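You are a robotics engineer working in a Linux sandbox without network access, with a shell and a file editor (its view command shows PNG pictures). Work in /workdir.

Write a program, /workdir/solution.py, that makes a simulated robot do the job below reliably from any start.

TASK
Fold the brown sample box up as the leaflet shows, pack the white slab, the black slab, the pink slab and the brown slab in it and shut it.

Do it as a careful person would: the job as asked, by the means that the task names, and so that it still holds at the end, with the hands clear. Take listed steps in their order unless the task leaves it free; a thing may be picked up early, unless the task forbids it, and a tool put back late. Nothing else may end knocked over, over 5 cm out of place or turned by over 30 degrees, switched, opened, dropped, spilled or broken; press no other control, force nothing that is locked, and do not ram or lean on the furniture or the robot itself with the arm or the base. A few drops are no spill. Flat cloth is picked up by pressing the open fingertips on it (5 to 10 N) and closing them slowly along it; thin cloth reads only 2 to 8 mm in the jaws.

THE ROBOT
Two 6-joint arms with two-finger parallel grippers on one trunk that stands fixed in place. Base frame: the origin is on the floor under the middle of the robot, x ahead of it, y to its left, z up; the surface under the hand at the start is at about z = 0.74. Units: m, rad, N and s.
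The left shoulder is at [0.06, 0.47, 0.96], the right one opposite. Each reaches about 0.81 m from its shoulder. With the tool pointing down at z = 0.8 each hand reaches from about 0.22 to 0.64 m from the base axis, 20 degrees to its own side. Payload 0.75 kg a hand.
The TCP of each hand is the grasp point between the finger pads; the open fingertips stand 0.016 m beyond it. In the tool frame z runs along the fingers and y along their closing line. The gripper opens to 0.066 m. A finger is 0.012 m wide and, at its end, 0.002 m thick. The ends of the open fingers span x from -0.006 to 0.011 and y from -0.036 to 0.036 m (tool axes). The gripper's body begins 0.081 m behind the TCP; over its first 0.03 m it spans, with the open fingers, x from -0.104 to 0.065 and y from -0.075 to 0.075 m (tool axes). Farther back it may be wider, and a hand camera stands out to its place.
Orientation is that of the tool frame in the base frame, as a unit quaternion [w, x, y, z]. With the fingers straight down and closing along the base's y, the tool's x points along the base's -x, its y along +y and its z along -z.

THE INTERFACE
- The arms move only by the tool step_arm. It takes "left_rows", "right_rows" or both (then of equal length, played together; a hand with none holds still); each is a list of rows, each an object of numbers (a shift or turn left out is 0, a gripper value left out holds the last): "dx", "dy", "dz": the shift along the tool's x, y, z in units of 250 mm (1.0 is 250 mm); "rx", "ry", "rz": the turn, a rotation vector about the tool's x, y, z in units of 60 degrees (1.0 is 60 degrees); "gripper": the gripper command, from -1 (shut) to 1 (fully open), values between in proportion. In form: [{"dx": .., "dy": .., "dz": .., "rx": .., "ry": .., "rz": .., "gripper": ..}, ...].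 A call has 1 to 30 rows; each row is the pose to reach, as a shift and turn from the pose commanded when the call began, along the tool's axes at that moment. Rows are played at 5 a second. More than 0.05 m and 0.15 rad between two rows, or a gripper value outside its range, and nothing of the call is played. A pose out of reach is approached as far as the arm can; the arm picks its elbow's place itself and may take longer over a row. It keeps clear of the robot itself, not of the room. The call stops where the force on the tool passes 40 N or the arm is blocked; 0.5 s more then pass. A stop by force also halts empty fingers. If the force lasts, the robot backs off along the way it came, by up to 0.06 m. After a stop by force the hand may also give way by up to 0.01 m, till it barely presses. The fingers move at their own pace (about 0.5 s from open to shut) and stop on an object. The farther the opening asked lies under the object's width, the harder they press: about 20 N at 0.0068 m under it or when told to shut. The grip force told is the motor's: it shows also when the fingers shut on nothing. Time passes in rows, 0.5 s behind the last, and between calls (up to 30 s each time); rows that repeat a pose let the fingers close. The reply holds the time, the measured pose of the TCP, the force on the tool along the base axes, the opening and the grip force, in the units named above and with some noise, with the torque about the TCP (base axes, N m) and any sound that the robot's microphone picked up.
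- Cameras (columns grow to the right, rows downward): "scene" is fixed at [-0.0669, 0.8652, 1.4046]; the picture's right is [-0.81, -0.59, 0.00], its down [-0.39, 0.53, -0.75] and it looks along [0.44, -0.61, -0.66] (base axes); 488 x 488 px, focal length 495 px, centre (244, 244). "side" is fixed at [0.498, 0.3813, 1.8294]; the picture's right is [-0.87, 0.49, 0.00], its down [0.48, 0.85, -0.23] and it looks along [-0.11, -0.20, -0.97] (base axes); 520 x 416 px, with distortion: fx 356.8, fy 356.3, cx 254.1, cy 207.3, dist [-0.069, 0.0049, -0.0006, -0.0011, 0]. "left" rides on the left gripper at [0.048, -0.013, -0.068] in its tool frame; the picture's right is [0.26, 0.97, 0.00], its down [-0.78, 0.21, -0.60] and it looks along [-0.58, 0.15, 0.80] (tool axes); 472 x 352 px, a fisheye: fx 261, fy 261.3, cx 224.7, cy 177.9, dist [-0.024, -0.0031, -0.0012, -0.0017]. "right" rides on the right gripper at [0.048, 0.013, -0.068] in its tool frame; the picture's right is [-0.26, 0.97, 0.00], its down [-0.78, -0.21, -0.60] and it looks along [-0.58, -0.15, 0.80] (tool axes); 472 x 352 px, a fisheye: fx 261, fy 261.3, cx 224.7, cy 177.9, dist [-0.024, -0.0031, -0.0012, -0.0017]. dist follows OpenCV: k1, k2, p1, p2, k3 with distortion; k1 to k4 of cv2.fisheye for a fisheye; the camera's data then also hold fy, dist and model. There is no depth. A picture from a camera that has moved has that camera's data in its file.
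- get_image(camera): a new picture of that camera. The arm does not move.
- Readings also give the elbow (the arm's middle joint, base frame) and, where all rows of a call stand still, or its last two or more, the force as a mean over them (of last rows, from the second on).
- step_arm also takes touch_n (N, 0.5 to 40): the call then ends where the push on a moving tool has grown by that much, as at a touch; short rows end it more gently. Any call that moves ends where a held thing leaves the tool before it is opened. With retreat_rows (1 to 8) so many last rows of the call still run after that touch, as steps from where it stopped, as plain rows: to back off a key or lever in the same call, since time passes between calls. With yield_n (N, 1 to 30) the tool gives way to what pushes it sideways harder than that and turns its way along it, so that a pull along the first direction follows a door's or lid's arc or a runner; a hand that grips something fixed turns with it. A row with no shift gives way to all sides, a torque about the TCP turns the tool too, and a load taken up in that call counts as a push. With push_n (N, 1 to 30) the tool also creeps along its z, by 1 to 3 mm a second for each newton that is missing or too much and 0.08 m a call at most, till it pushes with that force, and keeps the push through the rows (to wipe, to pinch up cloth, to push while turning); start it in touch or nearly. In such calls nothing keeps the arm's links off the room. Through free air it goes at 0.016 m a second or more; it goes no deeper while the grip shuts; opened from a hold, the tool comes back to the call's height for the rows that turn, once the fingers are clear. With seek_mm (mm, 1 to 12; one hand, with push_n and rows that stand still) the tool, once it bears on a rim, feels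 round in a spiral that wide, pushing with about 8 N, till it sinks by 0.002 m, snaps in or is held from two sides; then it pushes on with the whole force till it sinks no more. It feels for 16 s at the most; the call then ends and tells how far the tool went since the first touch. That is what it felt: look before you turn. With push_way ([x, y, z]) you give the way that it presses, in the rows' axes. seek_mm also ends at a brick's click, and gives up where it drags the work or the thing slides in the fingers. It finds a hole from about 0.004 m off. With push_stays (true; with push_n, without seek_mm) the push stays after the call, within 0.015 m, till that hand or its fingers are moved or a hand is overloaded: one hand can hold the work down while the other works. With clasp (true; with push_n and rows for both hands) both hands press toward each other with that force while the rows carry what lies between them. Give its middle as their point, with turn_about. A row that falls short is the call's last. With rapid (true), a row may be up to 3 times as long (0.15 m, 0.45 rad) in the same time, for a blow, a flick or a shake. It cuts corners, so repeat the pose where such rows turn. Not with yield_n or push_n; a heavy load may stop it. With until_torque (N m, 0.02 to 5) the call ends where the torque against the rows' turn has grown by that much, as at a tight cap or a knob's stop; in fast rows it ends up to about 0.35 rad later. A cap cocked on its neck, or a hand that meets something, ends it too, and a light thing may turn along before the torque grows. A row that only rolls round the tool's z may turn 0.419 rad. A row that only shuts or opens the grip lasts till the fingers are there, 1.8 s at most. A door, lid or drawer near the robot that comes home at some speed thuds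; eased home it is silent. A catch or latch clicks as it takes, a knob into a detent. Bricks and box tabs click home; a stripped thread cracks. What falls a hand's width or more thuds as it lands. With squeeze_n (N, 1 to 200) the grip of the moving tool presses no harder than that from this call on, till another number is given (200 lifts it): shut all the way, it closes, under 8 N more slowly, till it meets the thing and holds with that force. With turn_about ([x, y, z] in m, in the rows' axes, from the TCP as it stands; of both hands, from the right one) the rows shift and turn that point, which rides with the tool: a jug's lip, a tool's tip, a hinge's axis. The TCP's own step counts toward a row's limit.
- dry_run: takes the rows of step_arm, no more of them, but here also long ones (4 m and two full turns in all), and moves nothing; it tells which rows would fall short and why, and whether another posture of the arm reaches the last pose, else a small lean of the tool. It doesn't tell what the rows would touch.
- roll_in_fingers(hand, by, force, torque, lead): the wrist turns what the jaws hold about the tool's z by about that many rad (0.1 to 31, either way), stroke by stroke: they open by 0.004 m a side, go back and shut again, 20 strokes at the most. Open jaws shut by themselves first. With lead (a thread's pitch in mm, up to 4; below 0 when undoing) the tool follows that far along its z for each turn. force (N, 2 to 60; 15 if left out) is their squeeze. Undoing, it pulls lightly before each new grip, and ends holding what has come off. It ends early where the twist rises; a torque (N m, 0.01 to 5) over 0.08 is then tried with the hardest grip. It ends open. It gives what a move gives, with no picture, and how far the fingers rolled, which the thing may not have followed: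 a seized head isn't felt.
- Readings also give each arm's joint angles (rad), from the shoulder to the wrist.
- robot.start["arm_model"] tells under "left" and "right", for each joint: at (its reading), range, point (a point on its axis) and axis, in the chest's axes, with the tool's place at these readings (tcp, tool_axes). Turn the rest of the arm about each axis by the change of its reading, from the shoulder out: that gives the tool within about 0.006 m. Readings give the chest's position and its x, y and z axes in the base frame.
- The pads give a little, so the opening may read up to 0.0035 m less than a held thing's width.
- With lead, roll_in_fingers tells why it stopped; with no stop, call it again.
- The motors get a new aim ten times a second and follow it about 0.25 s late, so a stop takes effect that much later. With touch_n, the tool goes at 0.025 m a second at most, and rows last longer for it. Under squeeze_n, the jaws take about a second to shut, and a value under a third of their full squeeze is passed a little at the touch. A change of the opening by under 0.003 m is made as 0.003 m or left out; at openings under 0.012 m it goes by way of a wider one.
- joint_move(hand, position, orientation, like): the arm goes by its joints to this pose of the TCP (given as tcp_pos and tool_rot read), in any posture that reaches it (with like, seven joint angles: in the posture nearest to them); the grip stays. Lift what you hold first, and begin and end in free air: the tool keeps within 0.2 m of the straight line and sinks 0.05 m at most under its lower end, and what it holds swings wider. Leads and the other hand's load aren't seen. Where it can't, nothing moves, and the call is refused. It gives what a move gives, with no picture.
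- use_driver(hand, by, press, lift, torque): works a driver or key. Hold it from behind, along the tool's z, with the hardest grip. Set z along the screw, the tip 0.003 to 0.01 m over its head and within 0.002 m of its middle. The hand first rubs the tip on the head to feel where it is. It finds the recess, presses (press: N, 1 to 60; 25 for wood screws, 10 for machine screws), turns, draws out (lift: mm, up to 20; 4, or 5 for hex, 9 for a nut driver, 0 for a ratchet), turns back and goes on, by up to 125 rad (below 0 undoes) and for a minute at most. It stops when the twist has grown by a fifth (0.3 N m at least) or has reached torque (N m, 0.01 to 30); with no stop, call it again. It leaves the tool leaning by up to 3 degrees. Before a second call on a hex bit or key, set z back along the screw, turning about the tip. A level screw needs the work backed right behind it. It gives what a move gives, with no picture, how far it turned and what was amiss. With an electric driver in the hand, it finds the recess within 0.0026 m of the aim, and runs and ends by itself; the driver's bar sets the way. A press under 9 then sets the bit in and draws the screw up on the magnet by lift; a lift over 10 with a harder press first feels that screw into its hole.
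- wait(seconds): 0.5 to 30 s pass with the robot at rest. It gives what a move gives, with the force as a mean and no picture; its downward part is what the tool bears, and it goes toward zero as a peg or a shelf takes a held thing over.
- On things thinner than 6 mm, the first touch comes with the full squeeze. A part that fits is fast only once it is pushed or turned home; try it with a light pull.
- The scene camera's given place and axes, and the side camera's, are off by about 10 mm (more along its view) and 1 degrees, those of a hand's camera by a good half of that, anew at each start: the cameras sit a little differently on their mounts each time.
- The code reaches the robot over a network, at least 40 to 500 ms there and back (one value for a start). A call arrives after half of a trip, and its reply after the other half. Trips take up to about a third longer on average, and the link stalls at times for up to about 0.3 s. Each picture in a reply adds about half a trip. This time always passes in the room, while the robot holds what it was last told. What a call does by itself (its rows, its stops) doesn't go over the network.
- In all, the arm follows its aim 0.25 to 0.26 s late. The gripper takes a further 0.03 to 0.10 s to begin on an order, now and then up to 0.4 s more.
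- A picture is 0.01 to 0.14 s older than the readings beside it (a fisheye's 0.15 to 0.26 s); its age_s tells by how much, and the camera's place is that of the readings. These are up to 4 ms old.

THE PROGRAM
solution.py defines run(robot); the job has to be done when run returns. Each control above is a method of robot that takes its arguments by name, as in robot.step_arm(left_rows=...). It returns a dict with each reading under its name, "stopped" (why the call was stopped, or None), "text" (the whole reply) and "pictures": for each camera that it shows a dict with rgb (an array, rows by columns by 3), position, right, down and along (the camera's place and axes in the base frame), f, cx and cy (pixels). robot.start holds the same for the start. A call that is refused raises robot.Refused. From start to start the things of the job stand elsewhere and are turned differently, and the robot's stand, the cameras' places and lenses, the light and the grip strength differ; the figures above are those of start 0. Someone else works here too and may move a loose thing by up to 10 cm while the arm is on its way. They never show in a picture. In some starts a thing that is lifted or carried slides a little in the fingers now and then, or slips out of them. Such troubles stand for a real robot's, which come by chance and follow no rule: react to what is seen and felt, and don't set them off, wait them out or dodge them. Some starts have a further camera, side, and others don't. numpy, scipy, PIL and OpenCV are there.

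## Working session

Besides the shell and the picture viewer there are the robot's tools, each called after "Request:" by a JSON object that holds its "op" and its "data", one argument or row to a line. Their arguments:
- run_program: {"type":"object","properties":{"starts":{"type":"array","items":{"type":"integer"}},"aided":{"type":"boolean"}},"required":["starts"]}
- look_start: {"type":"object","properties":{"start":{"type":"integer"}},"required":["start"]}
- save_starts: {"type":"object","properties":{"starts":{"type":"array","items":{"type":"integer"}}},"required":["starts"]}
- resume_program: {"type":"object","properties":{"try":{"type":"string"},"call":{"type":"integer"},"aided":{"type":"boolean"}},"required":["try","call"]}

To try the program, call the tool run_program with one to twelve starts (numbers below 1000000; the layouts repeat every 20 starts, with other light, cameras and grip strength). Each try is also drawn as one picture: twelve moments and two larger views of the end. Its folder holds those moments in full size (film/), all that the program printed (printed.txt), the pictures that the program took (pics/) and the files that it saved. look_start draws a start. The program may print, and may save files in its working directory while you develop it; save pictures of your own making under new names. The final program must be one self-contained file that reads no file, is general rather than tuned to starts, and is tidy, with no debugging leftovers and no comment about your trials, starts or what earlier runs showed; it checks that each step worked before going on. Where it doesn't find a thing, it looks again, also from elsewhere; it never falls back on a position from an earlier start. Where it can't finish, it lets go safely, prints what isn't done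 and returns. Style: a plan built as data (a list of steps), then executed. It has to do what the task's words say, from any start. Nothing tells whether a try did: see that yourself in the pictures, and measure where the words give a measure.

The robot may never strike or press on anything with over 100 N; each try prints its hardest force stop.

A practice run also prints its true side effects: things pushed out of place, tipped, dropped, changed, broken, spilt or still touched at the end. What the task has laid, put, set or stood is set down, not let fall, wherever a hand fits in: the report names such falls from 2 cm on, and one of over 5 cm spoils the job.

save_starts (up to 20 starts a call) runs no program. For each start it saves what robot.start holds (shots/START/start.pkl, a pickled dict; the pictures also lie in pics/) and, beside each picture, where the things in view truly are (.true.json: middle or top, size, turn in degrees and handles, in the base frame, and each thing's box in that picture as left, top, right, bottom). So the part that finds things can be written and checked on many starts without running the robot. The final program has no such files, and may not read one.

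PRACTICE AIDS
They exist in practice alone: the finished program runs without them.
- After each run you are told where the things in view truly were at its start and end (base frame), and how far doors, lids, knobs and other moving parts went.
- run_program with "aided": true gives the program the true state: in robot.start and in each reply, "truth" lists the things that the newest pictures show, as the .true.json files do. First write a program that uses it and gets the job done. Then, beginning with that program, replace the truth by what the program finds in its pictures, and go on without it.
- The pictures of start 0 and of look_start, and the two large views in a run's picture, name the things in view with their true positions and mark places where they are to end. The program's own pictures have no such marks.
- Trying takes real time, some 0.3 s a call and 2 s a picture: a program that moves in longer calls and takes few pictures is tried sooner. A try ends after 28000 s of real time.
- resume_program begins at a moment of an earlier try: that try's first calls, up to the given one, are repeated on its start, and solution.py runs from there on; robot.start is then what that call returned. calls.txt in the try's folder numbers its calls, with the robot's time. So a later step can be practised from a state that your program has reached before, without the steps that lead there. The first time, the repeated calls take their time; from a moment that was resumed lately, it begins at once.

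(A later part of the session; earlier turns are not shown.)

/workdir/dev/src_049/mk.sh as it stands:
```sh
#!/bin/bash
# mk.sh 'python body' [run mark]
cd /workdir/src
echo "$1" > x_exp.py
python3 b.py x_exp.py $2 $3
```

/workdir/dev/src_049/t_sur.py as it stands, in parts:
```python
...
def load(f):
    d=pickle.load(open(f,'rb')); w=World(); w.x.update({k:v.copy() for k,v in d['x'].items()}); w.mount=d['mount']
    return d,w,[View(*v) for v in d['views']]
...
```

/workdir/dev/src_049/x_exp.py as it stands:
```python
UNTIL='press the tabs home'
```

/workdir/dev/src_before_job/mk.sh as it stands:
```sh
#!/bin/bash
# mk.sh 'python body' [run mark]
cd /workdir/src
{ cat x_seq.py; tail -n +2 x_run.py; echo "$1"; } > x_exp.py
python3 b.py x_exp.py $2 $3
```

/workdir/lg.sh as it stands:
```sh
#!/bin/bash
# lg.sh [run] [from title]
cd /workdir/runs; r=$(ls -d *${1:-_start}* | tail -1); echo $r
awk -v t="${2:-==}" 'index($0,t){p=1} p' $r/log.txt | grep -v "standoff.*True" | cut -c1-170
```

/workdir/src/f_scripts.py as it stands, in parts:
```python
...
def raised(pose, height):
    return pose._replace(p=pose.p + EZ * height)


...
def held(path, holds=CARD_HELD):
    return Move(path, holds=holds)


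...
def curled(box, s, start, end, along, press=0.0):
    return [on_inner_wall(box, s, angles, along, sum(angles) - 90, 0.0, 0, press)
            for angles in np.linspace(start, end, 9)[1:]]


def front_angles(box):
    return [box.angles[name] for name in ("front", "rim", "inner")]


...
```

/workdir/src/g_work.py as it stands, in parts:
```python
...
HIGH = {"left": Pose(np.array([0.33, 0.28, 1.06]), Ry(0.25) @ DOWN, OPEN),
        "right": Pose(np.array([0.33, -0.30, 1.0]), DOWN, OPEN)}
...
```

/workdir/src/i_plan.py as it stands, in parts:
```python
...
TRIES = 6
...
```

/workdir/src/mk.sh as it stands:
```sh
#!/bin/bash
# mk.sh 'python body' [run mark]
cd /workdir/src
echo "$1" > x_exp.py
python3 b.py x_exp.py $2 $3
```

```bash
cd /workdir; ./lg.sh; sed -n 55,120p src/g_work.py; sed -n 1,45p src/h_job.py
```

```text
060_start0
== fold the inner wall down (mark 424, 0 s)
  . e[ 1 -3  0] F[ 2 -3  5] g23.8 | box 360,358 y-1 
  . e[ 0 -2 -1] F[-3  3  3] g2.0/20 | box 359,357 y-1 
  . e[0 0 2] F[-8  2 14] g2.2/19 | box 360,360 y-2 FE-=108 FE+=105 F=83 R=60 I=18 
  . e[1 2 1] F[4 3 2] g16.4/4 | box 360,360 y-2 S-=74 S+=76 FE-=111 FE+=108 F=88 I=14 
  . e[2 1 1] F[-7  8 15] g35.4 | box 360,360 y-2 S-=90 S+=89 FE-=119 FE+=112 F=91 R=80 
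  . e[2 2 0] F[-9  8 16] g11.1 | box 359,362 y-2 FE+=90 R=85 
  . e[2 1 1] F[ 1  1 17] g12.3 | box 359,362 y-2 FE-=112 F=88 
  . e[1 3 1] F[ 2  2 -1] g59.7 | box 359,364 y-2 
  STOP@436 stopped in row 9 (left hand): the force on the tool passed its limit at 40 N (the readings are from after the 
  . e[0 0 0] F[ 1 -1  5] g55.6 | box 360,360 y-2 FE-=109 I=19 
  . e[3 0 6] F[-4  2 -7] g50.6 | box 362,357 y-2 S-=87 FE-=93 R=80 I=12 
  . e[ 4 -1  5] F[-2  0 -8] g60.6 | box 363,369 y-2 S-=76 S+=80 FE-=75 FE+=78 F=48 R=50 I=6 
  find#2 [-4.5 -1.4 -0.3] | box 363,369 y-2 
  survey#3 q0.93 F50 R33 I22 d[-1  0  0] R-17 I+17 FE+-10 | box 363,369 y-2 
  FAILED stopped in row 9 (left hand): the force on the tool passed its limit at 40 N (the readings are from after the stop); the commanded pose is now the measured one
end | box 363,369 y-2 
                    break
        if not ways:
            raise Failed("the %s hand has no way there" % hand)
        return min(ways, key=lambda way: way[0])[1:]

    def reach(self, hand, pose, q):
        """Up, across and down to the pose, in the posture q."""
        arm = self.arms[hand]
        up, across = self.route(hand, q)
        if np.linalg.norm(up.p - arm.aim.p) > 0.005:
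            self.body.play(hand, Move([up]))
        self.body.travel(hand, across)
        self.body.play(hand, Move([arm.aim._replace(gap=pose.gap), pose, pose]))
        arm.trim()

    def choose(self, hand, scripts, easy=0.0):
        """Of several ways to do a thing (each a list of moves), the one that suits the arm, and its first posture."""
        cost, index, q = self.arms[hand].easiest(scripts, easy)
        if cost > 8:
            raise NoRoom("the %s hand has no room to work there" % hand)
        return index, q

    def go(self, hand, poses):
        """Goes to the first of the poses that suits the arm."""
        for pose in poses:
            cost, _, q = self.arms[hand].easiest([[Move([pose])]])
            if cost < 2:
                return self.reach(hand, pose, q)
        raise Failed("the %s hand has no room to look from there" % hand)

    def let_go(self, hand):
        """Stops pressing, opens the jaws and draws them back; where they are caught, opens them wider and rises."""
        arm = self.arms[hand]
        try:
            self.body.play(hand, Move([raised(arm.pose_at(arm.q, arm.last.gap), 0.003)]))
            self.body.play(hand, release(arm.aim, min(OPEN, max(arm.gap + 0.01, 0.02)), 0.04))
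        except Failed:
            pose = arm.aim._replace(gap=min(OPEN, arm.gap + 0.015))
            self.body.play(hand, Move([pose, pose, raised(pose, 0.05)], step=0.01))

    def play(self, hand, moves):
        try:
            for move in moves:
                self.body.play(hand, move)
        except Failed:
            self.let_go(hand)
            raise

    def view_of(self, hand, target, heading, height=0.15):
        """A picture of a point, with the fingers straight down and the camera looking along the heading."""
        box_points = self.box_points()

        def pose_for(heading):
            for rise in np.arange(0, 0.2, 0.02):
                p = target + Rz(heading) @ np.array([-0.68, 0, 1]) * (height + rise)
                pose = Pose(np.r_[np.clip(p[0], 0.27, 0.52), p[1:]], Rz(heading) @ DOWN, OPEN)
                if self.clearance(pose, box_points) > 0.025:
                    break
            return pose

        poses = [pose_for(heading + change) for change in (0, 0.3, -0.3, 0.6, -0.6)]
        self.go(hand, [pose._replace(p=pose.p + k * (HIGH[hand].p - pose.p)) for k in (0, 0.3, 0.6) for pose in poses])
        return self.picture(hand)


# ---------------------------------------------------------------- the job

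HEADINGS = np.radians([-45, 45, 135])
LEANS = {"left": [(0, 0), (8, 0), (-8, 0), (20, 0), (-20, 0)],
         "right": [(lean * a, roll * b) for roll in (0, 7, 12) for lean in (10, 20, 31)
                   for a in (1, -1) for b in (1, -1)[:1 + roll]]}


class Job(Worker):
    """Finds the things, does the steps, and sees how they came out."""

    def __init__(self, robot):
        super().__init__(robot)
        self.moved, self.packed = False, set()

    # ------------------------------------------------------------ finding the box

    def find_blank(self):
        """Finds the flat blank, and on it the errors of the left arm and of the cameras."""
        world = self.world
        self.go("right", [HIGH["right"]])
        for _ in range(3):
            scene = self.picture("scene")
            world.search([scene], np.array([0.39, 0.24, 0.1]), 0.2, 0.8, 0.01, 0.06)
            world.fit([scene], {"box": (world.x["box"], (0.05, 0.05, 0.1)), "scene": (0, LENS_SPREAD)}, (6, 4, 3, 2))
            views = []
            for X, Y, Z, heading, lean in ((0, 0, .16, 0, (0, 0)), (0, -.08, .10, -1.2, (.35, 0)),
                                           (-.04, .08, .10, -1.9, (-.3, .2)), (0, .2, .10, -.6, (-.3, -.3)),
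                                           (.02, 0, .09, .6, (0, -.4)), (-.06, -.03, .09, -.3, (.2, .3))):
                p, R = world.box.point(X, Y, Z), rot(flat(lean)) @ Rz(heading) @ DOWN
                p[0] = np.clip(p[0], 0.29, 0.46)
                self.go("left", [Pose(p + k * (HIGH["left"].p - p), R, OPEN) for k in (0, 0.2, 0.4, 0.7)])
                views.append(self.picture("left"))
            world.learn_mount(views)
            world.search(views[:3], world.x["box"], 0.05, 0.15, 0.005, 0.03)
            fit = world.fit(views, {"box": (world.x["box"].copy(), (0.05, 0.05, 0.1)), "left": (0, ARM_SPREAD)},
                            (24, 16, 12, 8, 5, 3, 2))
            if fit.share > 0.8:
                world.fit([scene], {"box": (world.x["box"].copy(), 1e-5), "scene": (0, LENS_SPREAD)}, (10, 6, 4, 3, 2))
                return fit
            world.x.update(left=np.zeros(11), scene=np.zeros(6))
            self.go("left", [HIGH["left"]])
        raise Lost("the flat box is not to be seen")
```

```bash
cd /workdir; head -4 runs/060_start0/log.txt | cut -c1-200
cd src; cat > /tmp/body.py <<'E'
UNTIL='fold the inner wall down'; TRIES=1
old_fold = fold_inner_wall
def fold_inner_wall(box, s, place):
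    moves, after = old_fold(box, s, place)
    now, near = front_angles(box), 0.025
    def curl(a, b, h, n=1):
        ks = np.linspace(a, b, n + 1)
        return [held([raised(p, h) for p in curled(box, s, u, v, near)[1::2]]) for u, v in zip(ks, ks[1:])]
    new = curl(now, (87, 62, 14), 0.004, 5) + curl((87, 62, 14), now, 0.002) + curl(now, (38, 66, 51), 0.0, 3) + curl((38, 66, 51), (50, 33, 22), 0.0) + curl((50, 33, 22), (84, 48, 31), 0.004, 4)
    return moves[:2] + new + moves[3:], after
E
./mk.sh "$(cat /tmp/body.py)" 051_start0 424
```

```text
== fold the inner wall down (mark 424, 0 s)
  standoff#1 True [-0.6 -0.   0.1] q0.97 | box 360,358 y-1 S-=70 S+=73 FE-=66 FE+=69 BE-=82 BE+=81 F=42 R=28 I=3 
  . e[ 1 -3  0] F[ 2 -3  5] g23.8 | box 360,358 y-1 
  . e[ 0 -2 -1] F[-3  3  3] g2.0/20 | box 359,357 y-1 
051_start0 call 424
```

```bash
cd /workdir/runs; ls -d 05* 04[89]*; for r in 050_start*; do echo "### $r"; awk '/== fold the wall top/{p=1} p' $r/log.txt | cut -c1-150 | head -48; done
```

```text
048_start11
048_start4
049_start11
049_start2
049_start4
049_start7
050_start11
050_start2
050_start4
050_start7
051_start0
051_start4
051_start7
052_start4
053_start0
053_start4
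053_start7
054_start0
054_start4
055_start0
055_start4
056_start0
056_start4
057_start4
058_start4
059_start0
### 050_start11
== fold the wall top over (mark 307, 792 s)
  standoff#32 True [0.8 0.1 0.4] | box 364,348 y-3 
  . e[-1 -1  0] F[ 10 -17  -8] g20.4 | box 364,348 y-3 
  . e[0 0 1] F[ 3 -5 -2] g2.2 | box 364,347 y-3 
  . e[-2 -1  0] F[ 8 -9  0] g2.2 | box 362,348 y-3 F=64 R=25 
  . e[-1 -1 -1] F[-6  0 17] g2.4 | box 363,349 y-3 FE-=98 FE+=91 F=67 R=89 
  . e[-1  1  0] F[-10   8   3] g2.0 | box 361,351 y-2 FE-=85 FE+=83 F=44 R=50 
  . e[ 0 -1 -2] F[ -1   0 -10] g20.0 | box 360,353 y-2 F=37 R=46 
  survey#33 q0.93 R52 F39 d[ 1  0 -1] R+6 I-9 | box 360,353 y-2 
== fold the inner wall down (mark 326, 843 s)
  standoff#34 True [ 0.1 -0.9  0.3] | box 360,353 y-2 
  . e[ 0 -1  1] F[ 1 -2  6] g23.8 | box 360,353 y-2 
  . e[ 0 -1  0] F[ 3 -4  6] g1.8 | box 359,354 y-2 
  . e[ 1  0 -1] F[ 4 -2  5] g1.8 | box 360,358 y-2 F=60 R=74 
  . e[ -7   5 -12] F[ 6 -3 -5] g1.8 | box 358,409 y-5 F=43 R=84 I=7 
  . e[ -6   1 -10] F[-10  -1  14] g2.0 | box 357,409 y-3 S-=80 S+=83 FE-=104 FE+=97 F=48 R=101 I=10 
  . e[-2  1 -6] F[  7   2 -10] g14.4 | box 359,411 y-3 S-=77 S+=80 FE-=89 FE+=85 R=98 I=7 
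  . e[-4  1 -6] F[-8  7  2] g35.0 | box 358,446 y-2 FE-=85 F=33 R=55 I=2 
  . e[-5  1 -7] F[-7  6  3] g13.0 | box 358,448 y-2 
  . e[-3  1 -5] F[ 3 -2  6] g13.0 | box 359,453 y-2 F=36 
  . e[-4  4 -6] F[ 2  0 -8] g58.0 | box 359,453 y-2 
  . e[-5  4 -6] F[-6  5  6] g32.0 | box 359,450 y-2 F=25 
  . e[1 0 1] F[-5  4  7] g26.0 | box 361,444 y-2 F=18 
  . e[ 0  2 -1] F[-8  8  3] g2.0 | box 359,429 y-1 R=63 
  . e[-2  0 -3] F[10 -7 -1] g2.0 | box 361,428 y-3 F=10 R=86 
  . e[-2  0 -4] F[ 3 -4  7] g21.6 | box 359,439 y-2 F=1 R=74 
  . e[ 0 -1  0] F[ -1   0 -10] g40.0 | box 359,447 y-2 F=14 R=54 
  survey#35 q0.55 F78 R49 I77 d[  1 -54   0] F+64 R-6 I+75 S++5 S-+14 BE-+6 | box 359,447 y-2 
  find#36 [-6.  -2.9 -1.7] | box 359,447 y-2 
  survey#37 q0.93 F18 R69 I-19 d[1 0 0] R+15 I-20 | box 359,447 y-2 
== raise the front wall (mark 368, 944 s)
  standoff#38 True [ 0.3 -0.   0.1] | box 359,447 y-2 
  . e[2 0 1] F[ 3 -1  5] g25.2 | box 359,447 y-2 
  . e[1 0 0] F[0 0 7] g1.8 | box 359,447 y-2 
  . e[0 2 0] F[-14   5   3] g1.8 | box 365,348 y-3 
  . e[0 0 0] F[-1  0 -9] g19.8 | box 365,348 y-3 
  survey#39 q0.92  d[ 0  0 -1] R+22 I-24 | box 365,348 y-3 
  standoff#40 True [ 1.8 -1.4  0.2] | box 365,348 y-3 
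  . e[ 0 -3  3] F[  9 -20  -6] g34.6 | box 365,348 y-3 
  . e[ 0 -1  0] F[ 10 -18  -7] g0.0 | box 365,352 y-3 F=21 
  . e[1 0 0] F[-10  18   4] g20.0 | box 366,359 y-3 
  find#41 [ 0.8  7.7 -1.6] | box 366,359 y-3 
  survey#42 q0.92 F22 d[ 0  0 -1] R+22 I-23 | box 366,359 y-3 
  FAILED the left hand's jaws stand at 0.0 mm
== raise the front wall (mark 405, 1008 s)
  standoff#43 True [ 0.8 -1.2  0.4] | box 366,359 y-3 
  . e[ 0 -4  3] F[  9 -17  -6] g35.6 | box 366,370 y-3 
  . e[-1 -2  0] F[ 10 -15  -8] g0.0 | box 366,373 y-3 
### 050_start2
== fold the wall top over (mark 258, 615 s)
  standoff#26 True [-5.2  3.1  1. ] | box 342,366 y9 
  . e[-1  0  0] F[ 10 -16  -8] g20.7 | box 342,366 y9 F=17 
  . e[0 0 0] F[ 10 -15  -8] g0.0 | box 342,366 y9 
  . e[-1  1  0] F[-9 16  4] g20.1 | box 342,366 y9 
  find#27 [ 7.7 -3.4  0.5] | box 342,366 y9 
  survey#28 q0.97 R3 F17 d[ 0 -1 -1] I-5 FE-+8 | box 342,366 y9 
  FAILED the left hand's jaws stand at 0.0 mm
== lift the front wall (mark 278, 644 s)
  standoff#29 True [ 0.6  0.4 -0.2] | box 342,366 y9 
  . e[1 1 0] F[3 0 5] g25.2 | box 342,366 y9 
  . e[1 1 0] F[-5  2  5] g1.8 | box 342,366 y9 
  . e[-1  1  0] F[-12   4   3] g1.8 | box 360,349 y-2 
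  . e[-1  0  0] F[ 0  0 -7] g19.8 | box 360,348 y-2 
  survey#30 q0.98  d[2 0 0] R+5 I-6 FE-+7 | box 360,348 y-2 
  standoff#31 True [0.3 0.  0.2] | box 360,348 y-2 
  . e[0 0 0] F[ 2 -2  5] g24.9 | box 360,348 y-2 
  . e[-1  0 -2] F[ 4 -3  9] g1.8 | box 360,348 y-2 
  . e[ 0  2 -1] F[-11  14  12] g2.1 | box 359,308 y-2 t55 S-=72 FE-=75 F=54 B=-3 
  . e[ 2 -1  3] F[11 -8 -3] g2.1 | box 423,379 y-31 t2 FE+=54 F=19 B=2 
  . e[3 0 3] F[12 -5 -4] g2.4 | box 421,380 y-32 t2 
  . e[ 1  0 -2] F[ 0  1 -7] g20.1 | box 421,380 y-32 FE+=64 
  survey#32 q0.26 F-4 d[-58 -31  28] F-23 R+5 I-5 FE++28 S-+5 | box 421,380 y-32 
  find#33 [ 1.  -1.1 -0. ] | box 421,380 y-32 
  survey#34 q0.94 F20 d[ 1 -1  0] I-4 FE++11 | box 421,380 y-32 
== raise the front wall (mark 327, 727 s)
  standoff#35 True [-1.7 -0.8 -0.1] | box 421,380 y-32 
  . e[0 1 0] F[ 2 -1  5] g25.2 | box 421,380 y-32 
  . e[ 0  1 -1] F[0 1 5] g1.8 | box 420,380 y-31 
  . e[0 0 0] F[14 -5 -6] g1.8 | box 361,351 y-3 
  . e[ 0  0 -1] F[-1  0 -7] g19.8 | box 361,351 y-3 
  survey#36 q0.96  d[ 1  0 -1] I-5 FE++4 | box 361,351 y-3 
  standoff#37 True [0.3 0.8 0.1] | box 361,351 y-3 
  . e[-1 -6  4] F[  8 -17  -4] g35.7 | box 361,351 y-3 
  . e[-1  0  0] F[  7 -11  -6] g2.7 | box 361,356 y-3 t2 F=31 R=4 I=4 
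  . e[0 0 0] F[ 9 -6 -4] g3.0 | box 363,377 y-3 t1 FE-=82 FE+=83 F=69 R=13 I=10 
  . e[-1  1  0] F[-8 12  4] g2.7 | box 359,356 y-3 t2 F=38 R=3 I=4 
  . e[0 2 0] F[-8 12  3] g2.7 | box 359,355 y-3 t1 
  . e[0 1 0] F[-9 14  2] g19.5 | box 360,354 y-3 F=31 
  survey#38 q0.94 F30 d[0 1 0] R+5 FE+-10 | box 360,354 y-3 
== raise the front wall (mark 363, 798 s)
  standoff#39 True [ 0.9 -0.5  0.5] | box 360,354 y-3 
  . e[0 0 1] F[  9 -14  -8] g29.1 | box 360,354 y-3 
  . e[ 0 -1  0] F[ 6 -9 -7] g3.3 | box 360,356 y-3 t1 F=37 
  . e[-1 -2  1] F[ 8 -6 -1] g4.8 | box 360,365 y-3 FE-=86 FE+=87 F=81 R=6 
  . e[0 1 0] F[-8 11  4] g2.4 | box 359,357 y-2 FE-=81 FE+=82 F=44 R=1 
  . e[1 2 0] F[-6 12  4] g2.1 | box 359,352 y-3 
  . e[0 1 2] F[-8 14  2] g20.1 | box 359,351 y-3 F=37 
### 050_start4
### 050_start7
== fold the wall top over (mark 354, 784 s)
  standoff#39 True [ 0.2 -0.9  0. ] | box 359,356 y-3 
  . e[ 0 -2  3] F[  8 -12  -4] g19.9 | box 359,356 y-3 
  . e[1 0 3] F[  7 -11   0] g2.1 | box 359,357 y-3 
  . e[-1 -2  1] F[10 -9  3] g2.1 | box 358,359 y-3 F=60 R=21 I=13 
  . e[ 0  0 -2] F[-8  1 18] g2.5 | box 359,361 y-3 S-=76 FE-=96 FE+=88 R=89 I=9 
  . e[0 0 0] F[-9  9  3] g1.9 | box 358,358 y-3 FE-=83 FE+=83 F=42 R=52 I=2 
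  . e[-1  0 -1] F[-2  2 -9] g19.7 | box 358,359 y-3 R=45 
  survey#40 q0.94 R47 F42 d[ 1 -1  0]  | box 358,359 y-3 
== fold the inner wall down (mark 373, 827 s)
  standoff#41 True [-0.4 -0.1  0. ] | box 358,359 y-3 
  . e[0 1 0] F[ 2 -3  4] g23.9 | box 358,359 y-3 
  . e[ 0  2 -1] F[-1  0  4] g1.9 | box 358,360 y-3 
  . e[0 0 0] F[ 4 -1  4] g1.9 | box 360,362 y-3 t1 F=67 R=69 I=5 
  . e[ -7   5 -12] F[ 9 -3 -4] g1.9 | box 357,415 y-5 F=48 R=81 
  . e[-6  2 -9] F[-11   1  14] g1.9 | box 357,418 y-4 S-=80 S+=83 FE-=101 FE+=95 R=99 I=10 
  . e[-3  2 -6] F[ 8  1 -8] g14.3 | box 358,419 y-4 S-=77 FE-=88 FE+=83 R=95 I=7 
  . e[-2 -4 -3] F[-8  5  7] g37.2 | box 358,421 y-4 S+=80 FE-=84 F=40 R=100 
  . e[-3  1 -6] F[-6  6  4] g13.2 | box 359,451 y-4 F=36 R=55 I=2 
  . e[-3  2 -5] F[ 3 -2  5] g13.2 | box 360,452 y-4 F=41 
  . e[-4  3 -6] F[-1  1 -7] g58.2 | box 360,452 y-4 
  . e[-5  2 -6] F[-6  5  4] g32.1 | box 360,450 y-4 F=26 
  . e[1 0 1] F[-3  3  6] g25.2 | box 362,446 y-3 F=18 
  . e[0 1 0] F[-10   9   4] g2.1 | box 360,435 y-3 R=62 
  . e[-1  1 -3] F[12 -7 -1] g2.1 | box 361,435 y-4 F=10 R=86 
  . e[-2  1 -4] F[ 5 -3  5] g21.0 | box 360,448 y-4 F=1 R=73 
  . e[-1 -1 -2] F[-4  1 -8] g40.3 | box 360,455 y-3 F=16 R=54 
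  survey#42 q0.55 F77 R32 I64 d[ -4 -51   0] F+61 R-23 I+63 S++5 FE++6 S-+14 | box 360,455 y-3 
  find#43 [ 0.3  4.8 -1.3] | box 360,455 y-3 
  survey#44 q0.90 F20 R69 I-21 d[ 1  0 -1] F+4 R+15 I-22 | box 360,455 y-3 
== raise the front wall (mark 415, 917 s)
  standoff#45 True [0.6 1.1 0. ] | box 360,455 y-3 
  . e[0 1 0] F[4 0 3] g25.0 | box 360,455 y-3 
  . e[ 0  1 -1] F[-1  0  6] g1.9 | box 360,455 y-4 
  . e[-1  3 -1] F[-15   5   2] g1.9 | box 358,351 y-3 
  . e[ 1  0 -1] F[-4  0 -8] g19.7 | box 358,351 y-3 
  survey#46 q0.91  d[ 0  0 -1] R+18 I-18 FE-+5 | box 358,351 y-3 
  standoff#47 True [ 0.6 -0.7 -0.1] | box 358,351 y-3 
  . e[ 0 -2  3] F[ 10 -19  -5] g34.9 | box 358,351 y-3 
  . e[-1  1  1] F[ 6 -6 -6] g0.0 | box 358,356 y-4 F=24 
  . e[-1  1  0] F[-11  17   4] g19.9 | box 359,363 y-4 
  find#48 [ 0.1  7.3 -0.7] | box 359,363 y-4 
  survey#49 q0.93 F27 d[0 0 0] R+16 I-19 | box 359,363 y-4 
  FAILED the left hand's jaws stand at 0.0 mm
== raise the front wall (mark 452, 973 s)
  standoff#50 True [-0.  -1.8 -0. ] | box 359,363 y-4 
  . e[ 0 -2  2] F[ 10 -15  -8] g31.9 | box 360,380 y-4 
  . e[ 0  1 -1] F[  7 -10  -8] g0.0 | box 361,381 y-4 
```

```bash
cd /workdir/runs; for r in 051_start0 ; do echo "### $r"; awk '/== lift the front/{p=1} p' $r/log.txt | cut -c1-150 | head -62; done; cat 058_start4/log.txt | cut -c1-150 | head -30
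```

```text
### 051_start0
== lift the front wall (mark 312, 679 s)
  standoff#36 True [0.  2.  0.1] q0.93 | box 377,335 y5 
  . e[1 2 0] F[5 0 4] g25.1 | box 377,335 y5 
  . e[ 1  2 -1] F[ 8 -1  8] g2.1 | box 378,335 y5 
  . e[1 0 1] F[15 -4 -4] g2.1 | box 365,344 y-1 
  . e[-1 -1 -2] F[-4  0 -6] g20.2 | box 364,344 y-1 
  survey#37 q0.94  d[0 1 0]  | box 364,344 y-1 
  standoff#38 True [-0.4  0.2 -0.2] q0.90 | box 364,344 y-1 
  . e[-2  0  2] F[ 1 -4  4] g25.1 | box 364,344 y-1 
  . e[-1  0  1] F[0 0 6] g2.1 | box 364,344 y-1 
  . e[ 1 -2  0] F[-3 10 16] g2.3 | box 359,311 y3 t53 S+=70 FE-=86 FE+=74 F=53 B=-3 
  . e[ 0 -1  0] F[-8  9  4] g2.1 | box 355,351 y3 FE-=64 FE+=64 F=23 B=-0 
  . e[ 1 -2  1] F[ 8 -8 -6] g2.0 | box 357,356 y3 
  . e[-1  0 -1] F[-1  2 -8] g20.0 | box 357,357 y2 
  survey#39 q0.94 F22 d[-1  1  1]  | box 357,357 y2 
== raise the front wall (mark 348, 738 s)
  standoff#40 True [0.6 0.3 0.2] q0.93 | box 357,357 y2 
  . e[-1 -4  3] F[ 10 -18  -6] g35.9 | box 357,357 y2 
  . e[-1  0 -1] F[ 10 -15  -8] g2.6 | box 356,362 y2 t1 S-=75 F=32 R=6 
  . e[-1  0 -2] F[10 -8 -4] g3.5 | box 356,382 y2 t1 S-=68 FE-=76 FE+=77 F=60 R=14 I=7 
  . e[1 2 0] F[-9 13  4] g2.6 | box 356,365 y3 t2 FE-=64 FE+=64 F=39 R=6 I=3 
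  . e[ 0  1 -1] F[  9 -12  -7] g2.6 | box 363,356 y-2 t2 
  . e[ 2  0 -1] F[-11  15   2] g19.6 | box 363,356 y-2 F=26 R=1 
  survey#41 q0.92 F25 d[0 1 0]  | box 363,356 y-2 
== raise the front wall (mark 367, 779 s)
  standoff#42 True [-0.3 -1.5  0.5] q0.93 | box 363,356 y-2 
  . e[ 0 -4  3] F[  8 -17  -3] g34.5 | box 363,356 y-2 
  . e[-1  0 -1] F[  7 -11  -6] g3.1 | box 362,359 y-2 F=36 
  . e[-1 -2  1] F[ 8 -8  1] g3.5 | box 363,364 y-2 FE-=83 FE+=84 F=76 R=9 
  . e[ 1 -1  0] F[-9 12  4] g2.3 | box 362,357 y-1 FE-=68 FE+=69 F=47 R=2 
  . e[1 0 0] F[-9 11  4] g2.3 | box 363,353 y-2 
  . e[2 0 0] F[-9 16  1] g20.4 | box 363,353 y-2 FE-=64 FE+=64 F=35 
  survey#43 q0.91 F35 d[0 1 0]  | box 363,353 y-2 
== raise the front wall (mark 386, 823 s)
  standoff#44 True [-0.  -0.2  0.1] q0.95 | box 363,353 y-2 
  . e[ 0 -1  1] F[ 10 -13  -8] g23.8 | box 363,353 y-2 
  . e[ 1 -2  0] F[  8 -11  -7] g2.2 | box 364,352 y-2 F=40 
  . e[ 2 -2  3] F[ 9 -6  0] g3.1 | box 365,355 y-2 FE-=106 FE+=109 F=97 
  . e[1 0 1] F[-8 12  6] g2.1 | box 364,354 y-2 FE-=68 FE+=70 F=49 
  . e[2 1 1] F[-8 12  6] g2.1 | box 364,353 y-2 
  . e[ 0 -1 -2] F[-10  14   2] g20.2 | box 364,353 y-2 F=46 
  survey#45 q0.92 F47 d[0 0 0] FE+-4 | box 364,353 y-2 
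== fold the wall top over (mark 405, 858 s)
  standoff#46 True [-0.  -0.7  0.3] q0.94 | box 364,353 y-2 
  . e[ 1 -4  1] F[ 3 -6  2] g20.0 | box 364,353 y-2 
  . e[ 1 -3  1] F[-1 -1  4] g2.1 | box 364,353 y-2 FE-=65 FE+=66 
  . e[ 1 -3  4] F[ 8 -7 -2] g2.2 | box 364,356 y-2 FE-=85 FE+=85 F=80 R=9 I=9 
  . e[ 3 -1  3] F[-8  1 15] g2.7 | box 364,356 y-2 FE-=102 FE+=99 R=59 I=16 
  . e[ 0  0 -1] F[-9  8  3] g2.1 | box 359,357 y-1 S+=73 FE-=66 FE+=68 F=41 R=37 I=7 
  . e[ 1 -1 -2] F[-2  2 -8] g20.2 | box 360,358 y-1 R=28 I=3 
  survey#47 q0.92 R39 F43 d[-1  0  0] R+11 I-13 | box 360,358 y-1 
== fold the inner wall down (mark 424, 901 s)
  standoff#48 True [ 0.1  0.2 -0. ] q0.96 | box 360,358 y-1 
  . e[ 0 -3  0] F[ 3 -4  4] g23.8 | box 360,358 y-1 
  . e[ 0 -3 -1] F[-2  1  4] g2.0 | box 359,357 y-1 
  . e[2 0 3] F[-7  0 13] g2.3 | box 361,360 y-2 S-=72 FE-=108 FE+=105 F=82 R=60 I=17 
  . e[1 1 2] F[5 3 2] g16.5 | box 361,360 y-2 F=87 I=14 
  . e[2 2 4] F[-9 11 20] g33.5 | box 361,360 y-2 S-=84 S+=85 FE-=122 FE+=117 F=92 R=73 
  . e[3 2 0] F[-8 11 16] g11.4 | box 360,361 y-2 S-=92 S+=90 FE-=115 FE+=106 R=86 I=11 
  . e[ 1  1 -1] F[5 0 9] g12.9 | box 359,361 y-2 FE-=102 FE+=90 F=88 R=90 
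  . e[-1  3 -2] F[-3  3 -6] g58.0 | box 358,360 y-3 FE-=89 R=93 
  . e[-1  1 -4] F[-9  6  0] g30.9 | box 357,358 y-2 R=97 I=45 
== lift the front wall (mark 314, 0 s)
  standoff#1 True [ 1.1  0.1 -0.2] q0.97 | box 368,326 y4 S-=72 S+=77 FE-=64 FE+=65 BE-=83 BE+=82 
  . e[1 0 2] F[ 4 -1  6] g25.5 | box 368,326 y4 
  . e[0 1 0] F[5 0 8] g1.9 | box 369,326 y4 
  . e[ 1 -1  1] F[17 -4 -6] g1.9 | box 355,339 y-3 
  . e[ 0 -1  0] F[-3  0 -8] g20.0 | box 355,339 y-3 
  survey#2 q0.94  d[ 0  1 -1]  | box 355,339 y-3 
  standoff#3 True [ 0.5 -0.5  0.6] q1.00 | box 355,339 y-3 
  . e[ 0 -1  1] F[ 3 -4  5] g25.5 | box 355,339 y-3 
  . e[-1  0 -1] F[-1  0  7] g1.9 | box 355,339 y-3 
  . e[0 0 0] F[-12  13  13] g2.2 | box 355,330 y-4 t25 S+=84 FE+=80 F=25 B=-3 
  . e[0 0 0] F[-9 15 15] g2.2 | box 353,299 y-4 t54 S-=67 S+=87 FE-=72 FE+=89 F=54 
  . e[0 0 0] F[ 14 -11   0] g1.9 | box 358,341 y-5 S+=78 FE-=64 FE+=64 F=24 B=-0 
  . e[1 0 0] F[15 -8 -5] g1.9 | box 356,342 y-5 
  . e[-1  1 -1] F[-2  2 -9] g20.0 | box 356,342 y-5 
  survey#4 q0.94 F22 d[0 1 0]  | box 356,342 y-5 
end | box 356,342 y-5 
```

```bash
cd /workdir/runs; cat > /tmp/j.py <<'E'
import pickle,sys,numpy as np
np.set_printoptions(linewidth=200,suppress=True,precision=1)
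L=pickle.load(open(sys.argv[1]+'/joints.pkl','rb'))
prev=None
for i,(hand,kind,title,aim,side,press,bias,q,gap,cmd) in enumerate(L):
    if kind=='in' and prev!='in' and any(k in title for k in sys.argv[2:]):
        for j in (i-1,i):
            hand,kind_,title,aim,side,press,bias,q,gap,cmd=L[j]
            print(title[:22],kind_,'q',aim.round(2),'side',side.round(1),'err',((q-aim)*1000).round(),'bias',(bias*1000).round().tolist() if j==i else '')
    prev=kind
E
python3 /tmp/j.py 051_start0 'raise the front' 'wall top' 'inner wall' | cut -c1-220
```

```text
raise the front wall free q [-1.   1.   0.9  0.4  1.9 -1. ] side [-1.   1.   0.1 -1.  -1.  -1. ] err [ 0.  2. -5.  4. 10.  4.] bias 
raise the front wall in q [-0.9  1.   1.2  0.4  1.6 -1.1] side [ 1. -1.  1.  1. -1. -1.] err [-6. -8. -3. -5. -1.  3.] bias [[1.0, 1.0, -1.0, 0.0, -1.0, 0.0], [-1.0, -2.0, 0.0, -1.0, -1.0, -0.0]]
raise the front wall free q [-1.   1.   1.   0.4  1.8 -1. ] side [-1.   1.   0.9 -1.  -1.  -1. ] err [-0.  1. -9. -1. 10.  4.] bias 
raise the front wall in q [-0.9  0.9  1.3  0.5  1.6 -1. ] side [ 1. -1.  1.  1. -1. -1.] err [ -4. -10.   0.  -4.  -4.   4.] bias [[0.0, 0.0, 1.0, 0.0, -2.0, -1.0], [-1.0, -2.0, 2.0, -1.0, 1.0, -0.0]]
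raise the front wall free q [-1.   0.9  1.1  0.4  1.8 -1. ] side [-1.  1.  1. -1. -1. -1.] err [ -1.  -8.  15.   2. -12.  -4.] bias 
raise the front wall in q [-0.9  0.9  1.4  0.5  1.5 -1. ] side [ 1. -1.  1.  1. -1. -1.] err [-1. -3. -2. -2.  1.  4.] bias [[-0.0, 2.0, -2.0, 0.0, -0.0, -0.0], [-1.0, -1.0, -0.0, -1.0, -1.0, 0.0]]
fold the wall top over free q [-1.   0.8  1.3  0.4  1.7 -0.9] side [-1.  1.  1. -1. -1. -1.] err [-2. -7. 13.  6. -5. -4.] bias 
fold the wall top over in q [-0.9  0.8  1.5  0.4  1.5 -1. ] side [ 1.   0.4  1.   1.  -1.  -1. ] err [-4. -1. -8.  0. -2. -2.] bias [[-1.0, 2.0, -3.0, 0.0, 1.0, -2.0], [-1.0, -0.0, -1.0, -1.0, -1.0, -0.0]]
fold the inner wall do free q [-0.8  0.5  1.6  0.2  1.2 -0.8] side [-1.  1.  1.  1. -1. -1.] err [ 2. -1.  1.  0. -1. -4.] bias 
fold the inner wall do in q [-0.8  0.5  1.7  0.2  1.1 -0.9] side [ 1.  1.  1.  1. -1. -1.] err [ -4.   4. -10.  -3.   4.   1.] bias [[-0.0, 2.0, -3.0, -0.0, 1.0, -1.0], [-1.0, -0.0, -0.0, -1.0, -1.0, -0.0]]
fold the inner wall do free q [-0.3  0.5  1.8  0.1  1.1 -1.1] side [ 1.  1.  1.  1. -1. -1.] err [ 1.  3. -1. -2. -2. -0.] bias 
fold the inner wall do in q [-0.3  0.5  1.8  0.1  1.  -1.1] side [ 1.  1.  1.  1. -1. -1.] err [ 0.  0. -2. -3.  3. -3.] bias [[-0.0, 0.0, -1.0, 0.0, 1.0, -1.0], [-1.0, -0.0, 1.0, -1.0, -1.0, 1.0]]
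fold the inner wall do free q [-0.1  0.3  2.3 -1.2  0.9  0.9] side [ 1.  1.  1. -1. -1.  1.] err [ 3.  1.  1.  1.  2. -2.] bias 
fold the inner wall do in q [-0.2  0.4  2.2 -1.3  0.8  1. ] side [-1.  1. -1. -1. -1.  1.] err [ 1. -2.  4.  1.  1. -6.] bias [[-1.0, 0.0, -1.0, 1.0, 1.0, -2.0], [-1.0, -1.0, 0.0, -0.0, -1.0, 1.0]]
raise the front wall free q [-0.1  0.6  1.6 -0.   1.2  1.6] side [ 1.  1.  1. -1. -1.  1.] err [ 2. -3.  4. -4. -1.  4.] bias 
raise the front wall in q [-0.1  0.6  1.6 -0.   1.1  1.6] side [-0.3  1.   1.  -1.  -1.   0.2] err [ 3.  4. -3.  0. -1. -6.] bias [[-0.0, 1.0, -1.0, 0.0, 1.0, -2.0], [-1.0, -1.0, -0.0, -2.0, -2.0, 1.0]]
raise the front wall free q [-1.   1.   1.   0.4  1.8 -1. ] side [-1.   1.  -0.5 -1.  -1.  -1. ] err [ -3.  10. -11.   2.   4.   1.] bias 
raise the front wall in q [-1.   1.   1.2  0.4  1.6 -1. ] side [ 1. -1.  1.  1. -1. -1.] err [-4. -8. -2. -5. -0. -2.] bias [[-1.0, -1.0, -0.0, 0.0, -1.0, -1.0], [-1.0, -3.0, -1.0, -1.0, -2.0, 1.0]]
raise the front wall free q [-1.   1.   1.   0.4  1.8 -1. ] side [-1.   1.  -0.9 -1.  -1.  -1. ] err [-2. -6. -4.  2.  0. -2.] bias 
raise the front wall in q [-1.   1.   1.3  0.4  1.6 -1. ] side [ 1. -1.  1.  1. -1. -1.] err [ -5.  -3. -12.  -4.   6.  -4.] bias [[-0.0, -0.0, 0.0, 0.0, -0.0, -1.0], [-1.0, -2.0, -0.0, -0.0, -1.0, 1.0]]
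raise the front wall free q [-1.   1.   1.1  0.4  1.8 -1. ] side [-1.   1.   0.2 -1.  -1.  -1. ] err [-0.  3.  2.  1. -1.  5.] bias 
raise the front wall in q [-1.   0.9  1.3  0.5  1.6 -1. ] side [ 1. -1.  1.  1. -1. -1.] err [-4. -7. -8. -5.  1.  3.] bias [[-0.0, -1.0, 1.0, 0.0, -0.0, -1.0], [-2.0, -2.0, 0.0, -1.0, -0.0, 2.0]]
```

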